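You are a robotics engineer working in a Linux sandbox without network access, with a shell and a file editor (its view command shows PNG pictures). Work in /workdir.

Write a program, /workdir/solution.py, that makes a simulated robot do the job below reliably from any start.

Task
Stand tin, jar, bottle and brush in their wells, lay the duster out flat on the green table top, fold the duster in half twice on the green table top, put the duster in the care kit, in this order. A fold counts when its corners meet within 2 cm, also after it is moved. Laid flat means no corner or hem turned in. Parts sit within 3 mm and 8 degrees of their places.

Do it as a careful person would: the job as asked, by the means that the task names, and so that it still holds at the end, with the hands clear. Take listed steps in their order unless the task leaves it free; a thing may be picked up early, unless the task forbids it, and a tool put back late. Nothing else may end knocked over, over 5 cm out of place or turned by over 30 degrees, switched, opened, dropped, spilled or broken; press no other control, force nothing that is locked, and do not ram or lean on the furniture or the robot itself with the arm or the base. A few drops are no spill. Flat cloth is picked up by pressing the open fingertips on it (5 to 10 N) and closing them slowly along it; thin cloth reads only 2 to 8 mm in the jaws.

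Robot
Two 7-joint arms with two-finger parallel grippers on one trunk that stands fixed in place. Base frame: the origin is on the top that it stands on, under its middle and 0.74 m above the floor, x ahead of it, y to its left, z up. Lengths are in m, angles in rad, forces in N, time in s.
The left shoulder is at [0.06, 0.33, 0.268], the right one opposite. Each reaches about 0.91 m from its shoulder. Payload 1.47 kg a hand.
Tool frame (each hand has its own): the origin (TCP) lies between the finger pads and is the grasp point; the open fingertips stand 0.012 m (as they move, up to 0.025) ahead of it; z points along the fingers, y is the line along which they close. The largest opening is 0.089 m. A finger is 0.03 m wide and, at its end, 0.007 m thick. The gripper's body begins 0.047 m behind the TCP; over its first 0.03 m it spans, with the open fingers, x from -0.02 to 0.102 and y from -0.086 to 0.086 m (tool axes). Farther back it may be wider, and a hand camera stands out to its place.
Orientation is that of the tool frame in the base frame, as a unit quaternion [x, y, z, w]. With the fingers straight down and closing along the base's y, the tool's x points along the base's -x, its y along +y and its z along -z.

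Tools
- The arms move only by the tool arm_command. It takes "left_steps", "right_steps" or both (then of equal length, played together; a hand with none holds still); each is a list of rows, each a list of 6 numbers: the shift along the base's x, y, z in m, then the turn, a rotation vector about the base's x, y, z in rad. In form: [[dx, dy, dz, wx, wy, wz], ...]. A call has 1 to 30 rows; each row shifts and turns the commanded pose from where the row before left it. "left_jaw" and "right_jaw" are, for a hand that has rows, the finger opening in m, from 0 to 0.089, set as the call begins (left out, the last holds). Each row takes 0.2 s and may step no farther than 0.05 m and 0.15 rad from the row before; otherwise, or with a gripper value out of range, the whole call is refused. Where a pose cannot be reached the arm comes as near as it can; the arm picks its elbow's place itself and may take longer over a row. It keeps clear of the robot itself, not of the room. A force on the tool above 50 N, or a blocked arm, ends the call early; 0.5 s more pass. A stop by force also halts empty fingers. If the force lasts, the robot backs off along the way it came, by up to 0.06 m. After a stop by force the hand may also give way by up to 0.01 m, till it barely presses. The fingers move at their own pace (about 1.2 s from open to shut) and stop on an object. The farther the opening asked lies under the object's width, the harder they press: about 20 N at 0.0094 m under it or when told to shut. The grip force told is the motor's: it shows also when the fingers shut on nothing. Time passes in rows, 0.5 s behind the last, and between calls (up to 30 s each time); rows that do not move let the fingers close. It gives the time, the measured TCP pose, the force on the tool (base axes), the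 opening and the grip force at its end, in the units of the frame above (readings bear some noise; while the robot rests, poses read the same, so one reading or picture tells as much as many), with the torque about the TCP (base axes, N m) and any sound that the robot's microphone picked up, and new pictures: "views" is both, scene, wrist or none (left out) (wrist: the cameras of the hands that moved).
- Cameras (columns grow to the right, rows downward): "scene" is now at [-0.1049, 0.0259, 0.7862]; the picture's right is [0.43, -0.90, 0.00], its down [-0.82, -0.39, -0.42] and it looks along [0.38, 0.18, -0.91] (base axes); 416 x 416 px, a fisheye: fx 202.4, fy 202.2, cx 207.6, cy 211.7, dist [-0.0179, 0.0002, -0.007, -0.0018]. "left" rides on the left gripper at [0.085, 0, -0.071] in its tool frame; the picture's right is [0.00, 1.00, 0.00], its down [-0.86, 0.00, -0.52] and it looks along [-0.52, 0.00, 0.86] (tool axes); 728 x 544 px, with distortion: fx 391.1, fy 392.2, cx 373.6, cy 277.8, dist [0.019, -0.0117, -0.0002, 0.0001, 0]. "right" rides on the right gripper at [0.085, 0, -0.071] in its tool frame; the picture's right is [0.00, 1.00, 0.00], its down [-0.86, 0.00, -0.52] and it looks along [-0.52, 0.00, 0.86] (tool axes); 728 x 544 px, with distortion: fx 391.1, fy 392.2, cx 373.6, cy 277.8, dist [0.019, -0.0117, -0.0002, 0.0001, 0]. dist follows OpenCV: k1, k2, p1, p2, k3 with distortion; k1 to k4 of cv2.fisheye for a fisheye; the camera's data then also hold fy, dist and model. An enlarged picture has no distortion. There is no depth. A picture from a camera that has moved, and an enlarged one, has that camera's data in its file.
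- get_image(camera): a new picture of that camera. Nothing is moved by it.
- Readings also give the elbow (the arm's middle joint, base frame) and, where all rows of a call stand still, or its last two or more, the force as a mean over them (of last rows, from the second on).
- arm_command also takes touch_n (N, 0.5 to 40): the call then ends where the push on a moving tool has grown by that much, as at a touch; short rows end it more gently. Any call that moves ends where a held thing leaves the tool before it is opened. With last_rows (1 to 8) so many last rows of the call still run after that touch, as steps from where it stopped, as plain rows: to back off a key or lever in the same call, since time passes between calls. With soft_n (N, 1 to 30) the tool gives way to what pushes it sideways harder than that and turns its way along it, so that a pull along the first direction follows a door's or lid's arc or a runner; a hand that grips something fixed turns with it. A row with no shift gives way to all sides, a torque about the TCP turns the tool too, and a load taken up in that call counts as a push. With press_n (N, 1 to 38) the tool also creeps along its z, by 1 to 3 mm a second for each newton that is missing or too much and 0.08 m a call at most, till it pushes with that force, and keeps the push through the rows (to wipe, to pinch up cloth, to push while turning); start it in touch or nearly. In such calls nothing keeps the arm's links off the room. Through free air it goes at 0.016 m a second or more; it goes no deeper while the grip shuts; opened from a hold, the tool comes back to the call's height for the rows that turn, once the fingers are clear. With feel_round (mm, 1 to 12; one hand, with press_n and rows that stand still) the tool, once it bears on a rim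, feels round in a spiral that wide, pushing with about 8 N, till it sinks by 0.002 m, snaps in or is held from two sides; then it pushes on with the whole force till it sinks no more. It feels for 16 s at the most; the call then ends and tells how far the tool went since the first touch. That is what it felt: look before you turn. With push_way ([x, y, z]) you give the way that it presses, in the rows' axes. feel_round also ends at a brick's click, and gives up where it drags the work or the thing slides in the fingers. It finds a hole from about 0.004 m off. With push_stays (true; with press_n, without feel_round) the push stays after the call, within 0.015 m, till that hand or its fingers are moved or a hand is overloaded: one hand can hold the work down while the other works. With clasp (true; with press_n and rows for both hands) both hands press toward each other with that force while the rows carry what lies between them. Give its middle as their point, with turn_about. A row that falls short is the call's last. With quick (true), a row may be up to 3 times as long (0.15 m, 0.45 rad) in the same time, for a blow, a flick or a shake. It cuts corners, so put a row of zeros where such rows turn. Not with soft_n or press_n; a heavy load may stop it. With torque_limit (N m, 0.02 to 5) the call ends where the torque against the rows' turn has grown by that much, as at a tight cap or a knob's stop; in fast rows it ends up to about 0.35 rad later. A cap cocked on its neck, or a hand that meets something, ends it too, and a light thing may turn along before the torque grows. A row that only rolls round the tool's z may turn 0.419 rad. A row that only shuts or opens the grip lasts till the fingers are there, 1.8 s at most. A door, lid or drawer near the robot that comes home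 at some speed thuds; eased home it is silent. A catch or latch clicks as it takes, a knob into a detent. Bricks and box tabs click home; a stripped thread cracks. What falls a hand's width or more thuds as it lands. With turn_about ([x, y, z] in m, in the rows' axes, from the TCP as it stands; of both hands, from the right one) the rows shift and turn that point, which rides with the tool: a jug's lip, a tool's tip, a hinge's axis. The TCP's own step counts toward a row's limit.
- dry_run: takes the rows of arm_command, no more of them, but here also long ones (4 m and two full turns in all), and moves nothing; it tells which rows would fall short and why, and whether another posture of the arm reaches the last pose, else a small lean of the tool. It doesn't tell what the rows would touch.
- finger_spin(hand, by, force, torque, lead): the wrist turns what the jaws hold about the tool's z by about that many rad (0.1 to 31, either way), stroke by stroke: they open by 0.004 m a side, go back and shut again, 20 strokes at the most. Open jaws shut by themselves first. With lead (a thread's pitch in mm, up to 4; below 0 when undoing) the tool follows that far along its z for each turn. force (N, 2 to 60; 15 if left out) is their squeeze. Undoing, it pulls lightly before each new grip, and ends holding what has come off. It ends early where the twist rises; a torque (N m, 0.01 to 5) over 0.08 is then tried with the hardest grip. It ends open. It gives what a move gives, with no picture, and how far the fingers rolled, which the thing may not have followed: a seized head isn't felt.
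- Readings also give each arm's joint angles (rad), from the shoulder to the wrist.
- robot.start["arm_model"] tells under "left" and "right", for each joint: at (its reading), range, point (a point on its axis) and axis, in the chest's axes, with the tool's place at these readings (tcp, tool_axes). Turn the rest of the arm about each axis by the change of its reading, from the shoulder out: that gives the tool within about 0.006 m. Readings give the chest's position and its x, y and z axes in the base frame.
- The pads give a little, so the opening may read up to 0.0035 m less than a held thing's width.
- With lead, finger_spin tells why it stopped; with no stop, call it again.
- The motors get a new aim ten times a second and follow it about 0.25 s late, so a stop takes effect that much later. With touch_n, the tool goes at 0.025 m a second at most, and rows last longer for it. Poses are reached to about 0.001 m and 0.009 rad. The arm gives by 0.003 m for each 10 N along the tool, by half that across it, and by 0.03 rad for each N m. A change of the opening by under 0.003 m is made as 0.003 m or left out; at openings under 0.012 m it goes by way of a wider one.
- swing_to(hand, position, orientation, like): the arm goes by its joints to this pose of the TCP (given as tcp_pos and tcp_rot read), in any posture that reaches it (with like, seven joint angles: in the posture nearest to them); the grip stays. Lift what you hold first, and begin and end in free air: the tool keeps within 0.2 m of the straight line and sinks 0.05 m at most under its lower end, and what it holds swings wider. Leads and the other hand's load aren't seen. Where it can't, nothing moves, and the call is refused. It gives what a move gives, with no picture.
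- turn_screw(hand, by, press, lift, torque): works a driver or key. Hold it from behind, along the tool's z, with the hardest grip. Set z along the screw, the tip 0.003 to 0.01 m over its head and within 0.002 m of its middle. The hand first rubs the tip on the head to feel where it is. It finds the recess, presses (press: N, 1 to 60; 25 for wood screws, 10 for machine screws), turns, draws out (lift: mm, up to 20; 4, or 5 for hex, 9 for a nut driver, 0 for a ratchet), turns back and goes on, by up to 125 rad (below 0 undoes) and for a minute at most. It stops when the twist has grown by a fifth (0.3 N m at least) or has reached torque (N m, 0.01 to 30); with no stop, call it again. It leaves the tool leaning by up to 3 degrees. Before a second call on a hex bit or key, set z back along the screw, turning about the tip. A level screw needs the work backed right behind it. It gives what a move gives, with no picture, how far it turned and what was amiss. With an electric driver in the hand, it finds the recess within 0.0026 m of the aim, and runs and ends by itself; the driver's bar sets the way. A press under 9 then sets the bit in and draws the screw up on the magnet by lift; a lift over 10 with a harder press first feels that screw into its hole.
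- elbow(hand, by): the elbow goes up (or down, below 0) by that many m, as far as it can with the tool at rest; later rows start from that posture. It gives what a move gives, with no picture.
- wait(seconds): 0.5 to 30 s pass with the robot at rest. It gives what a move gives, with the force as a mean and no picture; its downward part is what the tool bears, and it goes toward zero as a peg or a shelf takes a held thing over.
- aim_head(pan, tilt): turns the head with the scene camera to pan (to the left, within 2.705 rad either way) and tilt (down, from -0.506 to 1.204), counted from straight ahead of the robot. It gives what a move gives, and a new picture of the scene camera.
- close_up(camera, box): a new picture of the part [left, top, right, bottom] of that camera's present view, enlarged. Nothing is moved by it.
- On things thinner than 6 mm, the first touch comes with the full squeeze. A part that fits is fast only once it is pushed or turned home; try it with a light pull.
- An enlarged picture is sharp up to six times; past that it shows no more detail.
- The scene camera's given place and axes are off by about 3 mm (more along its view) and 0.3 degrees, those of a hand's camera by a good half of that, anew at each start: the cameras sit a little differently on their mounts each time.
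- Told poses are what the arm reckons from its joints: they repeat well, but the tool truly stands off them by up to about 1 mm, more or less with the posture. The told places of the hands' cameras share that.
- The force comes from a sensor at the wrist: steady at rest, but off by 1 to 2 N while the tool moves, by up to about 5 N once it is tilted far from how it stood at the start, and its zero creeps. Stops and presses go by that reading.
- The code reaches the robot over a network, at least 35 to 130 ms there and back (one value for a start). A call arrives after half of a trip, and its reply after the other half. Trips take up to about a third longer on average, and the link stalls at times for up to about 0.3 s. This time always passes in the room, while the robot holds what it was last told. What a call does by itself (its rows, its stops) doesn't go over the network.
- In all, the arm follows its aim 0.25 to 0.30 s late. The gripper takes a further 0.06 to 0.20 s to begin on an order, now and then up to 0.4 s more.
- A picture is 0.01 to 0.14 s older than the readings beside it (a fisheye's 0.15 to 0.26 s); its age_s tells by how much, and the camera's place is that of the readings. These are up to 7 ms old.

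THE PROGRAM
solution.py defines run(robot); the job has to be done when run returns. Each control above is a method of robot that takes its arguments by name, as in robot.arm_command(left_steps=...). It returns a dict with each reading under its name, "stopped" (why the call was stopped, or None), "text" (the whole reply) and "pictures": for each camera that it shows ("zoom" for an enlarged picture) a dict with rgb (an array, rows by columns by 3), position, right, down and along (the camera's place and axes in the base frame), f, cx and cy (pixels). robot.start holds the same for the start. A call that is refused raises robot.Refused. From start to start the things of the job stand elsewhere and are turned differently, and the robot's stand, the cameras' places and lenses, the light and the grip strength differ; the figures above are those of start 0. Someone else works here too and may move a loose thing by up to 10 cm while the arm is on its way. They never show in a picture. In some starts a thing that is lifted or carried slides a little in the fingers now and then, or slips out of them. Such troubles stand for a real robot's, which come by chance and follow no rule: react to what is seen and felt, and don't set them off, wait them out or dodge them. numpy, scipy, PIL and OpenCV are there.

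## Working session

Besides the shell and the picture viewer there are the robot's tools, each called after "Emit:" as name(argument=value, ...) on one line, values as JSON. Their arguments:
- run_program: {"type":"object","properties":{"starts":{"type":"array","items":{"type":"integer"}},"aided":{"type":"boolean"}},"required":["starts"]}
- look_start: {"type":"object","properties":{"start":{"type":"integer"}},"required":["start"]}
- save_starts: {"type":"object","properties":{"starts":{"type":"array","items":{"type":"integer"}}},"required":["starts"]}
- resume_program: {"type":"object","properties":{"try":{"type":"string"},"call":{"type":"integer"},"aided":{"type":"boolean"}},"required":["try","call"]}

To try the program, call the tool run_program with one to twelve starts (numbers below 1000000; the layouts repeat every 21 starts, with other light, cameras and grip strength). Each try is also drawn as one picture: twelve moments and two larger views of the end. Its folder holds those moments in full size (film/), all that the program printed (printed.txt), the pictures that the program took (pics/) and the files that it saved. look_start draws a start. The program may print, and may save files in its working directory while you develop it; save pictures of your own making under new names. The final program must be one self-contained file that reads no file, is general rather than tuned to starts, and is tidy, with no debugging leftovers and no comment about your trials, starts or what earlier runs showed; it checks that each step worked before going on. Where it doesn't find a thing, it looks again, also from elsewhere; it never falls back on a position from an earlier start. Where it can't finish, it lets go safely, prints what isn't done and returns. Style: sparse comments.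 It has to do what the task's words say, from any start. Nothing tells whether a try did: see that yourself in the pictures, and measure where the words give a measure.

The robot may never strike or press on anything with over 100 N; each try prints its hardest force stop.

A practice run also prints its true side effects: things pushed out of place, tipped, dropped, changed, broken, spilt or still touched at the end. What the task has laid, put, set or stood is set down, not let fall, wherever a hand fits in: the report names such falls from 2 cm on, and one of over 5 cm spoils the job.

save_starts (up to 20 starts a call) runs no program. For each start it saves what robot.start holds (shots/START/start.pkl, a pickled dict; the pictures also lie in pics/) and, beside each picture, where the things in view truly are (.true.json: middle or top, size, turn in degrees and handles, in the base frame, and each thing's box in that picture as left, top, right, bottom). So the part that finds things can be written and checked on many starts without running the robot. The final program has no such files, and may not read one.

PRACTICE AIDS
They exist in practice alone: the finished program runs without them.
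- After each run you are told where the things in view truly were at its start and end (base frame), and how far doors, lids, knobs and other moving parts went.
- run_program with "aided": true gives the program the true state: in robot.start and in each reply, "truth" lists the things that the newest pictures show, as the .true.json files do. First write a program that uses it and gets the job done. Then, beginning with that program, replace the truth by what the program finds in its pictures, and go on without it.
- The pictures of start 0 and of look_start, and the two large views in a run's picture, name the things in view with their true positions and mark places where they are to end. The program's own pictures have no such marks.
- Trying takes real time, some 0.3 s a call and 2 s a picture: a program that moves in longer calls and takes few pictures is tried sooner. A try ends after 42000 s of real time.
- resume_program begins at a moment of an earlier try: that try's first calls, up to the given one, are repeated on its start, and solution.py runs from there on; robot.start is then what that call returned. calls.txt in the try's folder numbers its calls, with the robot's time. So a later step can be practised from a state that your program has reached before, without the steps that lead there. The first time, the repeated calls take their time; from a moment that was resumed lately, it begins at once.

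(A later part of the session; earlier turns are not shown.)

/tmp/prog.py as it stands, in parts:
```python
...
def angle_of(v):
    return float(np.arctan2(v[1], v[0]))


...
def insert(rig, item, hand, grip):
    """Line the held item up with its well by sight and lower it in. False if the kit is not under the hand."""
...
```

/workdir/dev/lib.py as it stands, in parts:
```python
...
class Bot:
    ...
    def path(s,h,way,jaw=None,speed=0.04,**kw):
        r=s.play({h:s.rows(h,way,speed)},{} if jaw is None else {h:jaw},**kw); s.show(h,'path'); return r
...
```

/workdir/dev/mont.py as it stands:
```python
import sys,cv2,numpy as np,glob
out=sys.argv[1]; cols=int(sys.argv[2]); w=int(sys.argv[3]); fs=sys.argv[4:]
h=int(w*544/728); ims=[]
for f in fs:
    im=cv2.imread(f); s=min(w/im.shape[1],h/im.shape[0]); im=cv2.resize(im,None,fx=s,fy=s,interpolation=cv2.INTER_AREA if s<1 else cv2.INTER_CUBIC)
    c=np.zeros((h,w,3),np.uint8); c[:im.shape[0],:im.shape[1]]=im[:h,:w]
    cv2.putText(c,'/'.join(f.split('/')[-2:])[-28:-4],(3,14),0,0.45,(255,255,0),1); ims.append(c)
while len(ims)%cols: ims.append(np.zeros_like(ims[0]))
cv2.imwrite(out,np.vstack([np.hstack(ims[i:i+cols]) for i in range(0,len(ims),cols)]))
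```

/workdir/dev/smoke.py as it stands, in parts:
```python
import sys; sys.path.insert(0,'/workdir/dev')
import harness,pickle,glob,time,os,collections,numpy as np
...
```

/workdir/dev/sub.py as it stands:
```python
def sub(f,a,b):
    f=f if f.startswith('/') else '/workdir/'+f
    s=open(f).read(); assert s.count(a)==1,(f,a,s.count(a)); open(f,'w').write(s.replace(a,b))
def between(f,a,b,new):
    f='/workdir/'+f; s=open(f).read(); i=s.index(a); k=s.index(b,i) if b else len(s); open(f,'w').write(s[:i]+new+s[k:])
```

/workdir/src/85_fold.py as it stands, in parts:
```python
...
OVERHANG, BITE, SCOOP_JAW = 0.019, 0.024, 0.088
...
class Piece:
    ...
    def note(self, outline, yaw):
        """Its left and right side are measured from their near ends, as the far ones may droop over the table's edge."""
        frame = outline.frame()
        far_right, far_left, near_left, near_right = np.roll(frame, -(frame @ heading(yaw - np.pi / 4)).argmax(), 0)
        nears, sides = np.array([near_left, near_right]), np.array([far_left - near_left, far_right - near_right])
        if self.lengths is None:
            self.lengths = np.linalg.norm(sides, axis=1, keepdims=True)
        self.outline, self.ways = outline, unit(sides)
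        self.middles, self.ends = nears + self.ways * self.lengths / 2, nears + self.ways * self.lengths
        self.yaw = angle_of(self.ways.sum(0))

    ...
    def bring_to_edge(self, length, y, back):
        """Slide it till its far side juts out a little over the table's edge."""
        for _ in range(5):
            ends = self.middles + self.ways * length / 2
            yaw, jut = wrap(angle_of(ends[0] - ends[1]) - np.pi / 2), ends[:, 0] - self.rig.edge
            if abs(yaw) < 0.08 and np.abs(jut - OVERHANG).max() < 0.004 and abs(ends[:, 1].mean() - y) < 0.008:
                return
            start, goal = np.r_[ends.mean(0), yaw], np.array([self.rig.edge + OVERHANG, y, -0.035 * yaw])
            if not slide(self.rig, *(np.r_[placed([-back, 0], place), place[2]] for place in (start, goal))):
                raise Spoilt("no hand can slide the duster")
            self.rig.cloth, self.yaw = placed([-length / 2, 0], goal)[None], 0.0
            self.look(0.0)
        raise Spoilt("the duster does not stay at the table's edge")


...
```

```bash
cd /workdir && cat > /tmp/e.py <<'EOF'
import sys; sys.path.insert(0,'/workdir/dev')
from sub import *
sub('src/85_fold.py','''        for _ in range(5):
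            ends = ''','''        for play in (0.004, 0.004, 0.004, 0.005, 0.007, 0.009):
            ends = ''')
sub('src/85_fold.py','''np.abs(jut - OVERHANG).max() < 0.004 and abs(ends[:, 1].mean() - y) < 0.008:
                return
            start, goal = np.r_[ends.mean(0), yaw], np.array([self.rig.edge + OVERHANG, y, -0.035 * yaw])''','''np.abs(jut - OVERHANG).max() < play and abs(ends[:, 1].mean() - y) < 2 * play:
                return
            lag = 0.015 * yaw + np.clip(2 * yaw, -0.027, 0.027)
            start, goal = np.r_[ends.mean(0), yaw], np.array([self.rig.edge + OVERHANG, y, -lag])''')
sub('src/85_fold.py',"        self.middles, self.ends = nears + self.ways * self.lengths / 2, nears + self.ways * self.lengths\n        self.yaw = angle_of(self.ways.sum(0))","        self.middles, self.yaw = nears + self.ways * self.lengths / 2, angle_of(self.ways.sum(0))")
EOF
python /tmp/e.py; grep -n "\.ends" src/*.py
```

```text
(no output)
```

Emit:
resume_program(try="124_start167", call=253, aided=true)

```text
start 167: the program ran to its end; ended at 741 s after 201 calls; force stops 0; side effects: none; picture: runs/137_start167/film.png
truly, at the start (base frame, m): care kit middle [0.439, -0.25, 0.015], turned 90.0 degrees; horsehair brush middle [0.227, -0.175, 0.018], turned 78.0 degrees; balm tin middle [0.085, -0.199, 0.014], turned 5.0 degrees; wax jar middle [0.181, -0.094, 0.021], turned -176.0 degrees; duster middle [0.387, 0.139, 0.017], its own corners [[0.413, 0.011, 0.009], [0.415, 0.134, 0.001], [0.278, 0.179, 0.001], [0.46, 0.147, 0.001]], 25% lying open; green table top top [0.25, 0.012, 0.0], turned 0.0 degrees; care kit top [0.439, -0.2, 0.005], turned 90.0 degrees
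truly, at the end (base frame, m): care kit middle [0.439, -0.25, 0.015], turned 90.0 degrees; horsehair brush middle [0.438, -0.348, 0.03], turned 180.0 degrees; balm tin middle [0.501, -0.337, 0.026], turned -8.0 degrees; wax jar middle [0.375, -0.326, 0.033], turned 121.0 degrees; lotion bottle middle [0.373, -0.373, 0.054], turned 162.0 degrees; duster middle [0.45, -0.257, 0.021], its own corners [[0.523, -0.296, 0.031], [0.525, -0.291, 0.028], [0.533, -0.28, 0.027], [0.52, -0.294, 0.03]], 22% lying open; green table top top [0.25, 0.012, 0.0], turned 0.0 degrees; care kit top [0.44, -0.199, 0.005], turned 90.0 degrees
```

```bash
cd /workdir && grep '^## ' runs/137_*/trace.txt | cut -c1-230
```

```text
## look n=2 area 0.993 sides [285 285 279 290] 0.96 (array([ 5., -3.,  4.,  2.]), array([280., 285.]), array([290., 291.]))
## look n=4 area 0.995 sides [285 286 278 289] 0.96 (array([ 5., -3.,  5.,  3.]), array([283., 284.]), array([292., 291.]))
## side 0.28799999999898895 [np.float64(0.5975), np.float64(0.597)] [[281,276],[278,-14],[563,-18],[576,264]] [[577,263,1],[561,-20,1],[273,-16,2],[283,270,1]]
## look n=14 area 1.013 sides [284 288 284 290] 0.98 (array([ 4., -2.,  7.,  4.]), array([290., 287.]), array([293., 290.]))
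## look n=24 area 1.000 sides [288 286 275 286] 0.96 (array([ 6.,  4., -3., 11.]), array([287., 280.]), array([292., 292.]))
## before n 30 [[620,239,-4],[613,-50,-10],[327,-55,2],[327,233,1]] tips [[612,220,64],[613,-29,63]] [887,880] 0.007
## took right tilt 0.8 edge 0.5975 True n 36 [[620,239,-4],[612,-44,23],[327,-55,2],[327,233,1]] tips [[612,220,64],[618,-24,5]] [887,15] 0.023
## before n 37 [[620,239,-4],[612,-44,23],[327,-55,2],[327,233,1]] tips [[612,220,64],[618,-24,5]] [887,15] 0.023
## took left tilt 0.8 edge 0.5975 True n 43 [[618,232,22],[612,-44,23],[327,-55,2],[327,233,1]] tips [[617,215,5],[618,-24,5]] [15,15] 0.023
## c3 n 47 [[558,229,102],[554,-43,98],[327,-55,2],[326,233,1]] tips [[558,208,89],[558,-17,89]] [15,15] 0.102
## c6 n 51 [[474,226,155],[474,-41,150],[326,-54,3],[326,233,1]] tips [[473,203,146],[473,-14,146]] [15,15] 0.155
## c9 n 58 [[393,226,105],[396,-39,106],[326,-54,3],[326,233,1]] tips [[389,206,91],[389,-17,90]] [15,15] 0.106
## c12 n 62 [[334,233,29],[340,-42,33],[324,-54,2],[321,232,1]] tips [[329,213,13],[329,-26,13]] [15,15] 0.033
## off n 64 [[321,238,1],[327,-52,6],[324,-55,2],[321,232,1]] tips [[338,239,100],[337,-50,99]] [215,215] 0.011
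## look n=76 area 0.519 sides [142 291 140 296] 0.51 
## F1[148,300] 03:6/6[0,6,0] 12:4/6[3,3,4] top 0.011
## look n=86 area 0.516 sides [292 144 288 141] 0.5 
## before n 95 [[327,21,2],[617,26,3],[619,23,-4],[332,21,1]] tips [[612,170,63],[612,27,63]] [887,880] 0.01
## took right tilt 0.8 edge 0.5975 True n 101 [[327,21,2],[617,31,24],[619,31,24],[332,21,1]] tips [[612,170,63],[617,52,4]] [887,20] 0.024
## before n 102 [[327,21,2],[617,31,24],[619,31,24],[332,21,1]] tips [[612,170,63],[617,52,4]] [887,20] 0.024
## took left tilt 0.8 edge 0.5975 True n 108 [[327,21,2],[616,33,24],[619,33,24],[332,21,1]] tips [[617,145,4],[617,52,5]] [95,20] 0.024
## c3 n 112 [[327,21,2],[565,27,106],[568,29,107],[332,21,1]] tips [[565,144,94],[565,52,94]] [25,20] 0.107
## c6 n 116 [[326,21,1],[477,23,150],[478,27,155],[332,21,1]] tips [[475,141,144],[475,51,144]] [25,20] 0.155
## c9 n 120 [[326,21,1],[393,24,109],[390,29,113],[332,21,1]] tips [[385,141,96],[386,48,95]] [25,20] 0.113
## c12 n 124 [[326,21,1],[344,24,30],[336,26,32],[332,21,1]] tips [[333,143,15],[333,44,15]] [25,20] 0.032
## off n 126 [[326,21,1],[328,23,3],[328,18,4],[332,21,1]] tips [[342,170,102],[344,18,102]] [225,220] 0.017
## look n=133 area 0.271 sides [140 147 144 150] 0.26 
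## F2[151,153] 6/6 [[-3,0,1],[-1,2,3],[-1,-3,4],[4,0,1]] top 0.017
## look n=143 area 0.272 sides [150 142 146 144] 0.26 
## before n 152 [[619,24,-7],[619,26,-1],[624,28,0],[618,30,-9]] tips [[613,175,63],[613,30,64]] [887,880] 0.016
## took right tilt 0.8 edge 0.5975 True n 158 [[618,30,30],[617,31,29],[624,30,31],[619,35,24]] tips [[613,175,63],[619,55,7]] [887,32] 0.031
## before n 159 [[618,30,30],[617,31,29],[624,31,31],[619,35,24]] tips [[613,175,63],[619,55,7]] [887,32] 0.031
## took left tilt 0.8 edge 0.5975 True n 165 [[617,31,29],[616,32,28],[623,32,30],[618,37,23]] tips [[617,150,4],[618,55,7]] [80,32] 0.031
## c3 n 170 [[482,13,166],[482,13,164],[481,16,170],[482,22,163]] tips [[469,140,155],[478,41,146]] [0,32] 0.17
## c6 n 174 [[403,-175,275],[402,-175,273],[401,-171,279],[403,-167,270]] tips [[397,-53,250],[400,-152,250]] [0,32] 0.279
## c9 n 183 [[406,-272,167],[405,-272,165],[406,-267,171],[407,-264,162]] tips [[408,-150,150],[405,-249,142]] [0,32] 0.171
## c12 n 187 [[495,-270,89],[494,-269,88],[500,-267,92],[497,-265,83]] tips [[505,-149,65],[498,-249,62]] [0,32] 0.092
## c15 n 191 [[504,-269,52],[503,-268,51],[510,-267,54],[506,-265,45]] tips [[516,-149,24],[507,-249,24]] [0,32] 0.081
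## off n 193 [[523,-296,31],[525,-291,28],[533,-280,27],[520,-294,30]] tips [[519,-125,109],[507,-274,110]] [220,220] 0.075
## look n=199 area 0.247 sides [144 143 151 135] 0.22 
## look n=201 area 0.227 sides [146 128 142 129] 0.22 
## tray[138,150] 19/19 [[-2,-6,31],[0,-1,28],[8,10,27],[-5,-4,30]] top 0.075
## [[-98,-84],[-93,-86],[-82,-94],[-96,-81]] [np.float64(0.5975), np.float64(0.597), np.float64(0.5975), np.float64(0.5975), np.float64(0.5975), np.float64(0.598), np.float64(0.5985)]
```

```bash
cd /workdir && awk '/^\[159 /,/^\[171 /' runs/137_*/trace.txt | grep -v "^      q" | cut -c1-230; ls runs/137_*/rec | grep png | tail -32 | tr '\n' ' '; python dev/mont.py viz/m.png 3 640 runs/137_*/rec/{143_left,151_left,170_left,170_right,191_right,201_left}.png
```

```text
[159 t=None 559s] get_image {'camera': 'scene'}
      cloth [[0.618, 0.03, 0.03], [0.617, 0.031, 0.029], [0.624, 0.031, 0.031], [0.619, 0.035, 0.024]] open 0.24 top 0.031 {}
## before n 159 [[618,30,30],[617,31,29],[624,31,31],[619,35,24]] tips [[613,175,63],[619,55,7]] [887,32] 0.031
[160 t=696.1 591s] arm_command {'touch_n': 10} L n=8 p=[0.6146, 0.132, -0.0008] F=[-0.9, -0.1, 0.1] o=0.0887/0.1
[161 t=697.5 599s] arm_command {} L n=4 p=[0.6157, 0.1321, 0.0359] F=[-0.9, -0.2, -0.1] o=0.0887/0.1
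[162 t=698.7 605s] arm_command {'left_jaw': 0.045} L n=3 p=[0.6175, 0.1535, 0.0313] F=[-0.9, -0.3, 0.0] o=0.0452/0.1
[163 t=700.1 613s] arm_command {'left_jaw': 0.006} L n=3 p=[0.6191, 0.167, 0.0209] F=[-1.1, -2.1, 0.2] o=0.0107/11.2
[164 t=700.9 618s] arm_command {'left_jaw': 0.0} L n=1 p=[0.6192, 0.167, 0.0207] F=[-1.1, -2.7, 0.0] o=0.008/24.2
[165 t=None 619s] get_image {'camera': 'scene'}
      cloth [[0.617, 0.031, 0.029], [0.616, 0.032, 0.028], [0.623, 0.032, 0.03], [0.618, 0.037, 0.023]] open 0.24 top 0.031 {}
## took left tilt 0.8 edge 0.5975 True n 165 [[617,31,29],[616,32,28],[623,32,30],[618,37,23]] tips [[617,150,4],[618,55,7]] [80,32] 0.031
[166 t=706.4 650s] arm_command {} L n=21 p=[0.4713, 0.1583, 0.1712] F=[-1.0, -0.1, 0.1] o=0.0/16.4 R n=21 p=[0.4787, 0.0241, 0.1613] F=[-0.5, -0.5, 0.0] o=0.0032/24.3
      > stopped in row 21 (left hand): the held thing left the tool; the commanded pose is now the measured one
[167 t=707.2 654s] arm_command {} L n=1 p=[0.4714, 0.1573, 0.1713] F=[-1.0, -0.1, 0.0] o=0.0/16.5 R n=1 p=[0.4801, 0.0236, 0.1636] F=[-0.4, -0.3, 0.1] o=0.0032/24.2
[168 t=None 654s] get_image {'camera': 'scene'}
      cloth [[0.482, 0.013, 0.166], [0.482, 0.013, 0.164], [0.481, 0.016, 0.17], [0.482, 0.022, 0.163]] open 0.09 top 0.17 {}
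[169 t=None 656s] get_image {'camera': 'left'}
      cloth [[0.482, 0.013, 0.166], [0.482, 0.013, 0.164], [0.481, 0.016, 0.17], [0.482, 0.022, 0.163]] open 0.09 top 0.17 {}
[170 t=None 657s] get_image {'camera': 'right'}
      cloth [[0.482, 0.013, 0.166], [0.482, 0.013, 0.164], [0.481, 0.016, 0.17], [0.482, 0.022, 0.163]] open 0.09 top 0.17 {}
## c3 n 170 [[482,13,166],[482,13,164],[481,16,170],[482,22,163]] tips [[469,140,155],[478,41,146]] [0,32] 0.17
[171 t=711.9 676s] arm_command {} L n=18 p=[0.3992, -0.0421, 0.2708] F=[-0.8, -0.3, 0.0] o=0.0/16.4 R n=18 p=[0.4014, -0.1654, 0.2704] F=[-0.5, -0.2, 0.1] o=0.0032/23.9
118_scene.png 119_left.png 120_right.png 122_scene.png 123_left.png 124_right.png 126_scene.png 133_left.png 143_left.png 151_left.png 152_scene.png 158_scene.png 159_scene.png 165_scene.png 168_scene.png 169_left.png 170_right.png 172_scene.png 173_left.png 174_right.png 181_scene.png 182_left.png 183_right.png 185_scene.png 186_left.png 187_right.png 189_scene.png 190_left.png 191_right.png 193_scene.png 199_left.png 201_left.png [ WARN:0@0.031] global loadsave.cpp:275 findDecoder imread_('runs/137_*/rec/170_left.png'): can't open/read file: check file path/integrity
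Traceback (most recent call last):
  File "/workdir/dev/mont.py", line 5, in <module>
    im=cv2.imread(f); s=min(w/im.shape[1],h/im.shape[0]); im=cv2.resize(im,None,fx=s,fy=s,interpolation=cv2.INTER_AREA if s<1 else cv2.INTER_CUBIC)
                              ^^^^^^^^
AttributeError: 'NoneType' object has no attribute 'shape'
```

```bash
cd /workdir && python dev/mont.py viz/m.png 3 640 runs/137_*/rec/{143_left,151_left,111_left,170_right,191_right,201_left}.png
```

```text
(no output)
```

View /workdir/viz/m.png

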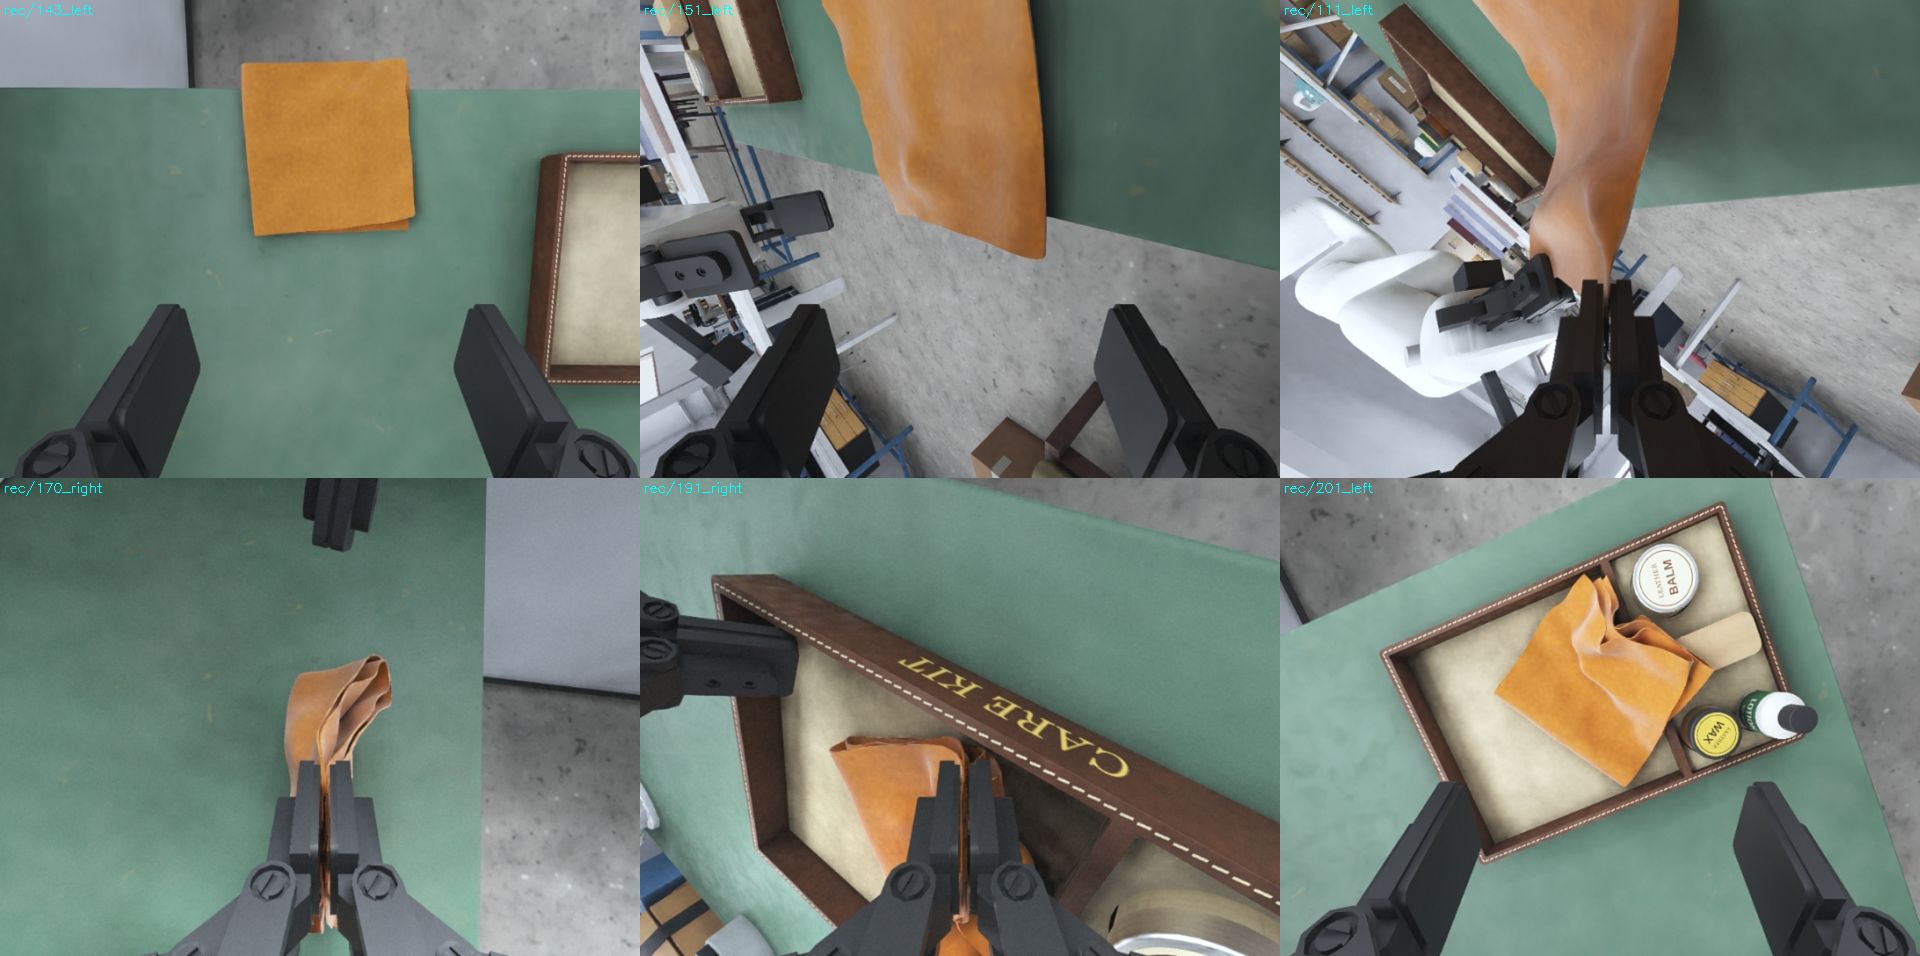

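```bash
cd /workdir && for r in 137_start167 135_start167 130_start149 124_start149 124_start156 124_start161 124_start163 124_start165 124_start154 124_start162 124_start167; do echo == $r; grep -v "^      q\|get_image\|cloth \[\|^## " runs/$r/trace.txt | grep -A3 "{'left_jaw': 0.0} L n=1 p=\[0.[56]" | grep -v "^--" | sed -E 's/t=[0-9.]+ [0-9]+s\] arm_command//; s/p=\[[^]]*\]//g' | cut -c1-110 | paste - - - - | sed -E "s/\{'left_jaw': 0.022.*//" | cut -c1-250; done
```

```text
== 137_start167
[42  {'left_jaw': 0.0} L n=1  F=[-1.1, -0.6, 2.8] o=0.0015/24.2	[44  {} L n=16  F=[-0.8, 0.0, 0.3] o=0.0015/24.0 R n=16  F=[-0.3, -0.5, 0.1] o=0.0015/21.0	[48  {} L n=9  F=[-1.0, 0.1, 0.2] o=0.0015/23.9 R n=9  F=[-0.2, -0.2, 0.0] o=0.0015/20.6	[52 t=
[107  {'left_jaw': 0.0} L n=1  F=[-0.7, -3.4, 0.2] o=0.0095/23.8	[109  {} L n=15  F=[-1.0, -3.4, 0.4] o=0.0025/23.9 R n=15  F=[-0.2, 3.1, 0.1] o=0.002/24.3	[113  {} L n=9  F=[-1.2, -3.0, -0.3] o=0.0025/24.3 R n=9  F=[-0.3, 2.4, 0.2] o=0.002/24.2	[117
[164  {'left_jaw': 0.0} L n=1  F=[-1.1, -2.7, 0.0] o=0.008/24.2	[166  {} L n=21  F=[-1.0, -0.1, 0.1] o=0.0/16.4 R n=21  F=[-0.5, -0.5, 0.0] o=0.0032/24.3	      > stopped in row 21 (left hand): the held thing left the tool; the commanded pose is now t
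== 135_start167
[53  {'left_jaw': 0.0} L n=1  F=[-0.6, -0.7, 2.9] o=0.0015/23.4	[55  {} L n=15  F=[-0.8, -0.1, 0.1] o=0.0015/23.9 R n=15  F=[-0.3, -0.5, -0.1] o=0.0015/19.0	[59  {} L n=9  F=[-0.9, -0.4, 0.1] o=0.0015/23.7 R n=9  F=[0.0, -0.5, 0.0] o=0.0015/18.7	[63 
[112  {'left_jaw': 0.0} L n=1  F=[-0.6, -1.7, 3.2] o=0.002/23.8	[114  {} L n=15  F=[-0.7, -2.7, 0.1] o=0.002/23.6 R n=15  F=[-0.2, 2.2, -0.4] o=0.002/23.6	[118  {} L n=9  F=[-1.0, -1.6, -0.4] o=0.002/24.1 R n=9  F=[-0.2, 0.8, 0.4] o=0.002/24.3	[122  
== 130_start149
[53  {'left_jaw': 0.0} L n=1  F=[-0.6, -0.3, 0.9] o=0.0017/27.9	[55  {} L n=14  F=[-0.2, -0.4, 0.4] o=0.0017/28.2 R n=14  F=[-0.6, 0.2, 0.4] o=0.0017/24.2	[59  {} L n=8  F=[-0.6, -0.2, 1.1] o=0.0017/27.3 R n=8  F=[-0.8, 0.3, 1.1] o=0.0017/24.5	[63  {
[161  {'left_jaw': 0.0} L n=1  F=[-0.5, -1.6, 1.0] o=0.0107/17.7	[163  {} L n=16  F=[-0.2, -4.5, 1.2] o=0.0104/17.3 R n=16  F=[-0.4, 4.2, 0.5] o=0.002/27.9	[167  {} L n=9  F=[-0.5, -2.2, 0.7] o=0.0084/11.4 R n=9  F=[-0.5, 1.9, 0.6] o=0.002/27.5	[171 
== 124_start149
[327  {'left_jaw': 0.0} L n=1  F=[-0.4, -0.8, 2.2] o=0.0017/28.3	[328  {} L n=30  F=[-0.6, -0.1, 0.9] o=0.0017/27.9 R n=30  F=[-0.5, 0.0, 0.4] o=0.0012/27.4	[329  {} L n=8  F=[-0.2, -0.2, 1.1] o=0.0017/28.0 R n=8  F=[-0.5, 0.2, 0.3] o=0.0012/27.8	[33
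[379  {'left_jaw': 0.0} L n=1  F=[-0.7, -0.6, 1.0] o=0.002/27.9	[380  {} L n=30  F=[-1.5, -6.3, 0.9] o=0.002/27.8 R n=30  F=[0.1, 6.0, 0.5] o=0.002/27.9	[381  {} L n=12  F=[-2.3, -8.3, 0.6] o=0.0023/28.6 R n=12  F=[1.0, 8.1, 0.7] o=0.0023/28.0	[382  
[432  {'left_jaw': 0.0} L n=1  F=[0.5, -2.5, 2.2] o=0.0032/27.8	[433  {} L n=30  F=[-0.8, -4.5, 1.1] o=0.0032/28.1 R n=30  F=[-0.4, 4.4, 0.3] o=0.0029/27.8	[434  {} L n=9  F=[-0.4, -5.0, 0.8] o=0.0032/27.6 R n=9  F=[-0.2, 5.1, 0.4] o=0.0029/28.4	[435
== 124_start156
[609  {'left_jaw': 0.0} L n=1  F=[0.3, 1.3, -0.9] o=0.0019/28.0	[610  {} L n=30  F=[0.0, 1.6, -1.7] o=0.0019/27.3 R n=30  F=[-0.5, 0.8, 0.2] o=0.0019/28.0	[611  {} L n=13  F=[0.0, 1.1, -1.4] o=0.0019/28.1 R n=13  F=[-0.2, 0.9, 0.2] o=0.0019/27.4	[612
[783  {'left_jaw': 0.0} L n=1  F=[1.1, 0.1, -0.1] o=0.0017/27.5	[784  {} L n=14  F=[0.7, 0.1, -0.1] o=0.0017/27.9	[785  {'left_jaw': 0.04} L n=1  F=[1.2, 0.4, -0.1] o=0.0396/0.1	[786  {} L n=3  F=[0.9, 0.1, 0.0] o=0.0396/0.2
[812  {'left_jaw': 0.0} L n=1  F=[0.3, 1.0, -1.5] o=0.0017/27.8	[813  {} L n=30  F=[-0.1, 1.7, -1.0] o=0.0017/27.7 R n=30  F=[-1.1, 0.3, 0.3] o=0.0017/12.2	[814  {} L n=11  F=[-0.2, 1.2, -1.7] o=0.0017/28.3 R n=11  F=[-0.6, 0.5, 0.4] o=0.0017/12.6	[8
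[851  {'left_jaw': 0.0} L n=1  F=[0.7, 0.3, -0.7] o=0.0019/28.2	[852  {} L n=30  F=[0.1, -3.4, -1.9] o=0.0019/27.9 R n=30  F=[-0.5, 4.9, 0.6] o=0.0019/27.8	[853  {} L n=11  F=[0.5, -2.3, -1.5] o=0.0019/27.9 R n=11  F=[-1.0, 3.5, 0.7] o=0.0019/27.8	[8
[893  {'left_jaw': 0.0} L n=1  F=[0.7, -1.0, -1.9] o=0.0113/16.6	[894  {} L n=30  F=[0.6, -10.3, -1.6] o=0.0031/27.3 R n=30  F=[-0.6, 12.4, 0.1] o=0.0029/27.9	[895  {} L n=14  F=[-0.8, -19.0, -2.2] o=0.0031/27.7 R n=14  F=[0.4, 20.6, 1.7] o=0.0029/27
== 124_start161
[533  {'left_jaw': 0.0} L n=1  F=[-1.1, -0.9, 0.4] o=0.0017/20.3	[534  {} L n=30  F=[-1.2, -0.8, 0.4] o=0.0017/20.5 R n=30  F=[0.0, 0.5, 0.1] o=0.0017/20.7	[535  {} L n=6  F=[-1.0, -0.9, 0.3] o=0.0017/19.2 R n=6  F=[-0.3, 0.4, 0.4] o=0.0017/20.6	[536
[577  {'left_jaw': 0.0} L n=1  F=[-1.0, -0.9, 0.4] o=0.0084/16.3	[578  {} L n=30  F=[-0.8, -1.1, 0.5] o=0.0025/3.7 R n=30  F=[-0.3, 0.6, 0.5] o=0.0025/20.8	[579  {} L n=11  F=[-0.9, -0.5, 0.2] o=0.0025/3.3 R n=11  F=[-0.5, 0.3, 1.4] o=0.0025/21.3	[58
[629  {'left_jaw': 0.0} L n=1  F=[-1.1, -0.9, 0.4] o=0.0123/15.0	[630  {} L n=30  F=[-1.1, -0.9, 0.4] o=0.0/8.0 R n=30  F=[-0.4, 0.2, 0.0] o=0.0031/20.9	      > stopped in row 12 (left hand): the held thing left the tool; the commanded pose is now th
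== 124_start163
[586  {'left_jaw': 0.0} L n=1  F=[0.1, -0.1, -0.4] o=0.0015/26.3	[587  {} L n=30  F=[-0.2, -0.2, -0.8] o=0.0015/26.9 R n=30  F=[0.8, -0.5, -0.1] o=0.0015/27.1	[588  {} L n=12  F=[0.0, 0.0, -0.7] o=0.0015/26.8 R n=12  F=[1.3, -0.2, -0.1] o=0.0015/27.1
[627  {'left_jaw': 0.0} L n=1  F=[0.0, -0.4, -0.3] o=0.002/28.2	[628  {} L n=30  F=[-0.1, -2.7, -0.7] o=0.002/28.8 R n=30  F=[0.8, 1.4, 0.0] o=0.002/27.7	[629  {} L n=11  F=[0.1, -0.3, -0.6] o=0.002/27.4 R n=11  F=[0.9, -0.5, 0.2] o=0.002/27.7	[630  
[665  {'left_jaw': 0.0} L n=1  F=[-0.2, -2.0, -0.7] o=0.0065/2.5	[666  {} L n=30  F=[-0.5, -11.4, -0.9] o=0.0035/28.5 R n=30  F=[1.2, 10.6, 0.1] o=0.0032/27.5	[667  {} L n=12  F=[-1.4, -19.1, -1.9] o=0.0035/28.2 R n=12  F=[2.4, 18.3, 0.9] o=0.0032/27
== 124_start165
[636  {'left_jaw': 0.0} L n=1  F=[0.3, -2.1, 3.3] o=0.0016/26.7	[637  {} L n=30  F=[0.2, -0.5, -0.1] o=0.0016/26.5 R n=30  F=[-0.6, 0.8, -0.1] o=0.0016/27.8	[638  {} L n=11  F=[-0.2, -5.9, 0.7] o=0.0016/26.5 R n=11  F=[-0.2, 6.2, -0.5] o=0.0016/27.6	
[674  {'left_jaw': 0.0} L n=1  F=[0.6, -1.8, 0.5] o=0.002/27.9	[675  {} L n=30  F=[-0.4, -3.0, 0.2] o=0.002/28.0 R n=30  F=[-0.8, 3.0, -0.1] o=0.002/27.3	[676  {} L n=11  F=[-0.1, -3.7, 1.2] o=0.002/27.8 R n=11  F=[-0.6, 3.9, 0.2] o=0.002/27.4	[677  
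[712  {'left_jaw': 0.0} L n=1  F=[-0.1, -1.5, 0.1] o=0.0112/18.0	[713  {} L n=30  F=[0.3, -2.9, 0.0] o=0.002/28.2 R n=30  F=[-0.8, 2.5, -0.2] o=0.0036/27.8	[714  {} L n=11  F=[0.4, -2.3, -0.6] o=0.002/28.0 R n=11  F=[-0.3, 2.4, 0.0] o=0.0036/27.8	[71
== 124_start154
[533  {'left_jaw': 0.0} L n=1  F=[-3.8, -0.2, -0.9] o=0.0015/27.6	[534  {} L n=30  F=[-3.8, 0.1, -0.4] o=0.0015/28.2 R n=30  F=[0.6, -0.7, 1.7] o=0.0015/25.5	[535  {} L n=11  F=[-3.6, 0.4, -0.4] o=0.0015/28.1 R n=11  F=[0.7, -0.7, 1.5] o=0.0015/25.8	
[814  {'left_jaw': 0.0} L n=1  F=[-3.2, -0.3, -0.3] o=0.0088/8.1	[815  {} L n=30  F=[-2.9, 0.6, 0.0] o=0.0015/10.4 R n=30  F=[0.8, -0.9, 2.0] o=0.0015/26.0	[816  {} L n=11  F=[-3.1, -1.2, 0.0] o=0.002/10.3 R n=11  F=[1.1, 1.4, 1.9] o=0.0015/25.9	[817
[865  {'left_jaw': 0.0} L n=1  F=[-3.4, -2.0, 1.6] o=0.002/27.7	[866  {} L n=30  F=[-2.6, -10.1, -0.5] o=0.0025/28.3 R n=30  F=[-0.1, 10.0, 1.9] o=0.002/26.3	[867  {} L n=12  F=[-2.4, -17.6, 0.6] o=0.0025/28.5 R n=12  F=[-0.3, 17.2, 1.5] o=0.0025/27.
== 124_start162
[468  {'left_jaw': 0.0} L n=1  F=[0.7, -1.4, 0.1] o=0.0014/21.8	[469  {} L n=30  F=[1.0, -1.9, 0.1] o=0.0014/21.6 R n=30  F=[-0.4, -0.1, 0.0] o=0.0014/21.2	[470  {} L n=11  F=[1.1, -1.9, 0.0] o=0.0014/21.7 R n=11  F=[-0.7, 0.2, 0.8] o=0.0014/21.8	[47
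[511  {'left_jaw': 0.0} L n=1  F=[0.9, -2.2, 0.6] o=0.0025/10.0	[512  {} L n=30  F=[0.9, -2.9, -0.1] o=0.0025/10.4 R n=30  F=[0.2, 1.4, 0.1] o=0.0022/21.8	[513  {} L n=12  F=[0.5, -3.1, 0.3] o=0.0025/10.5 R n=12  F=[0.1, 1.6, -0.1] o=0.0022/21.4	[514
[897  {'left_jaw': 0.0} L n=1  F=[1.0, -1.7, -0.1] o=0.0014/22.4	[898  {} L n=30  F=[1.3, -2.2, 0.4] o=0.0014/22.1 R n=30  F=[-0.1, -0.3, 0.6] o=0.0014/21.9	[899  {} L n=11  F=[1.3, -2.1, 0.2] o=0.0014/22.3 R n=11  F=[-0.1, 0.4, 0.5] o=0.0014/22.3	[9
== 124_start167
[287  {'left_jaw': 0.0} L n=1  F=[-0.7, -0.2, 0.5] o=0.0015/23.8	[288  {} L n=30  F=[-0.6, -0.1, 0.2] o=0.0015/23.6 R n=30  F=[-0.1, -0.3, -0.1] o=0.0015/22.4	[289  {} L n=11  F=[-0.6, -0.3, -0.1] o=0.0015/23.6 R n=11  F=[-0.1, 0.1, 0.7] o=0.0015/22.
[660  {'left_jaw': 0.0} L n=1  F=[-0.7, -0.4, -0.1] o=0.0015/24.0	[661  {} L n=30  F=[-0.5, -0.6, -0.1] o=0.0015/23.8 R n=30  F=[-0.5, -0.3, 0.1] o=0.0015/23.7	[662  {} L n=11  F=[-0.4, -0.5, -0.2] o=0.0015/23.9 R n=11  F=[-0.4, -0.4, 1.1] o=0.0015/2
[857  {'left_jaw': 0.0} L n=1  F=[-0.9, -0.7, -0.2] o=0.0015/24.0	[858  {} L n=30  F=[-0.8, -0.8, -0.3] o=0.0015/24.1 R n=30  F=[-0.7, -0.4, -0.5] o=0.0015/24.0	[859  {} L n=11  F=[-0.6, -0.8, -0.2] o=0.0015/24.2 R n=11  F=[-0.1, -0.5, -0.5] o=0.0015
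[908  {'left_jaw': 0.0} L n=1  F=[-1.0, -2.0, 0.0] o=0.002/24.3	[909  {} L n=30  F=[-1.4, -4.8, -0.2] o=0.002/23.5 R n=30  F=[-0.2, 4.0, -1.1] o=0.0025/10.9	[910  {} L n=11  F=[-1.1, -6.0, -0.4] o=0.0025/24.0 R n=11  F=[-0.2, 5.0, -0.7] o=0.0025/11.3
```

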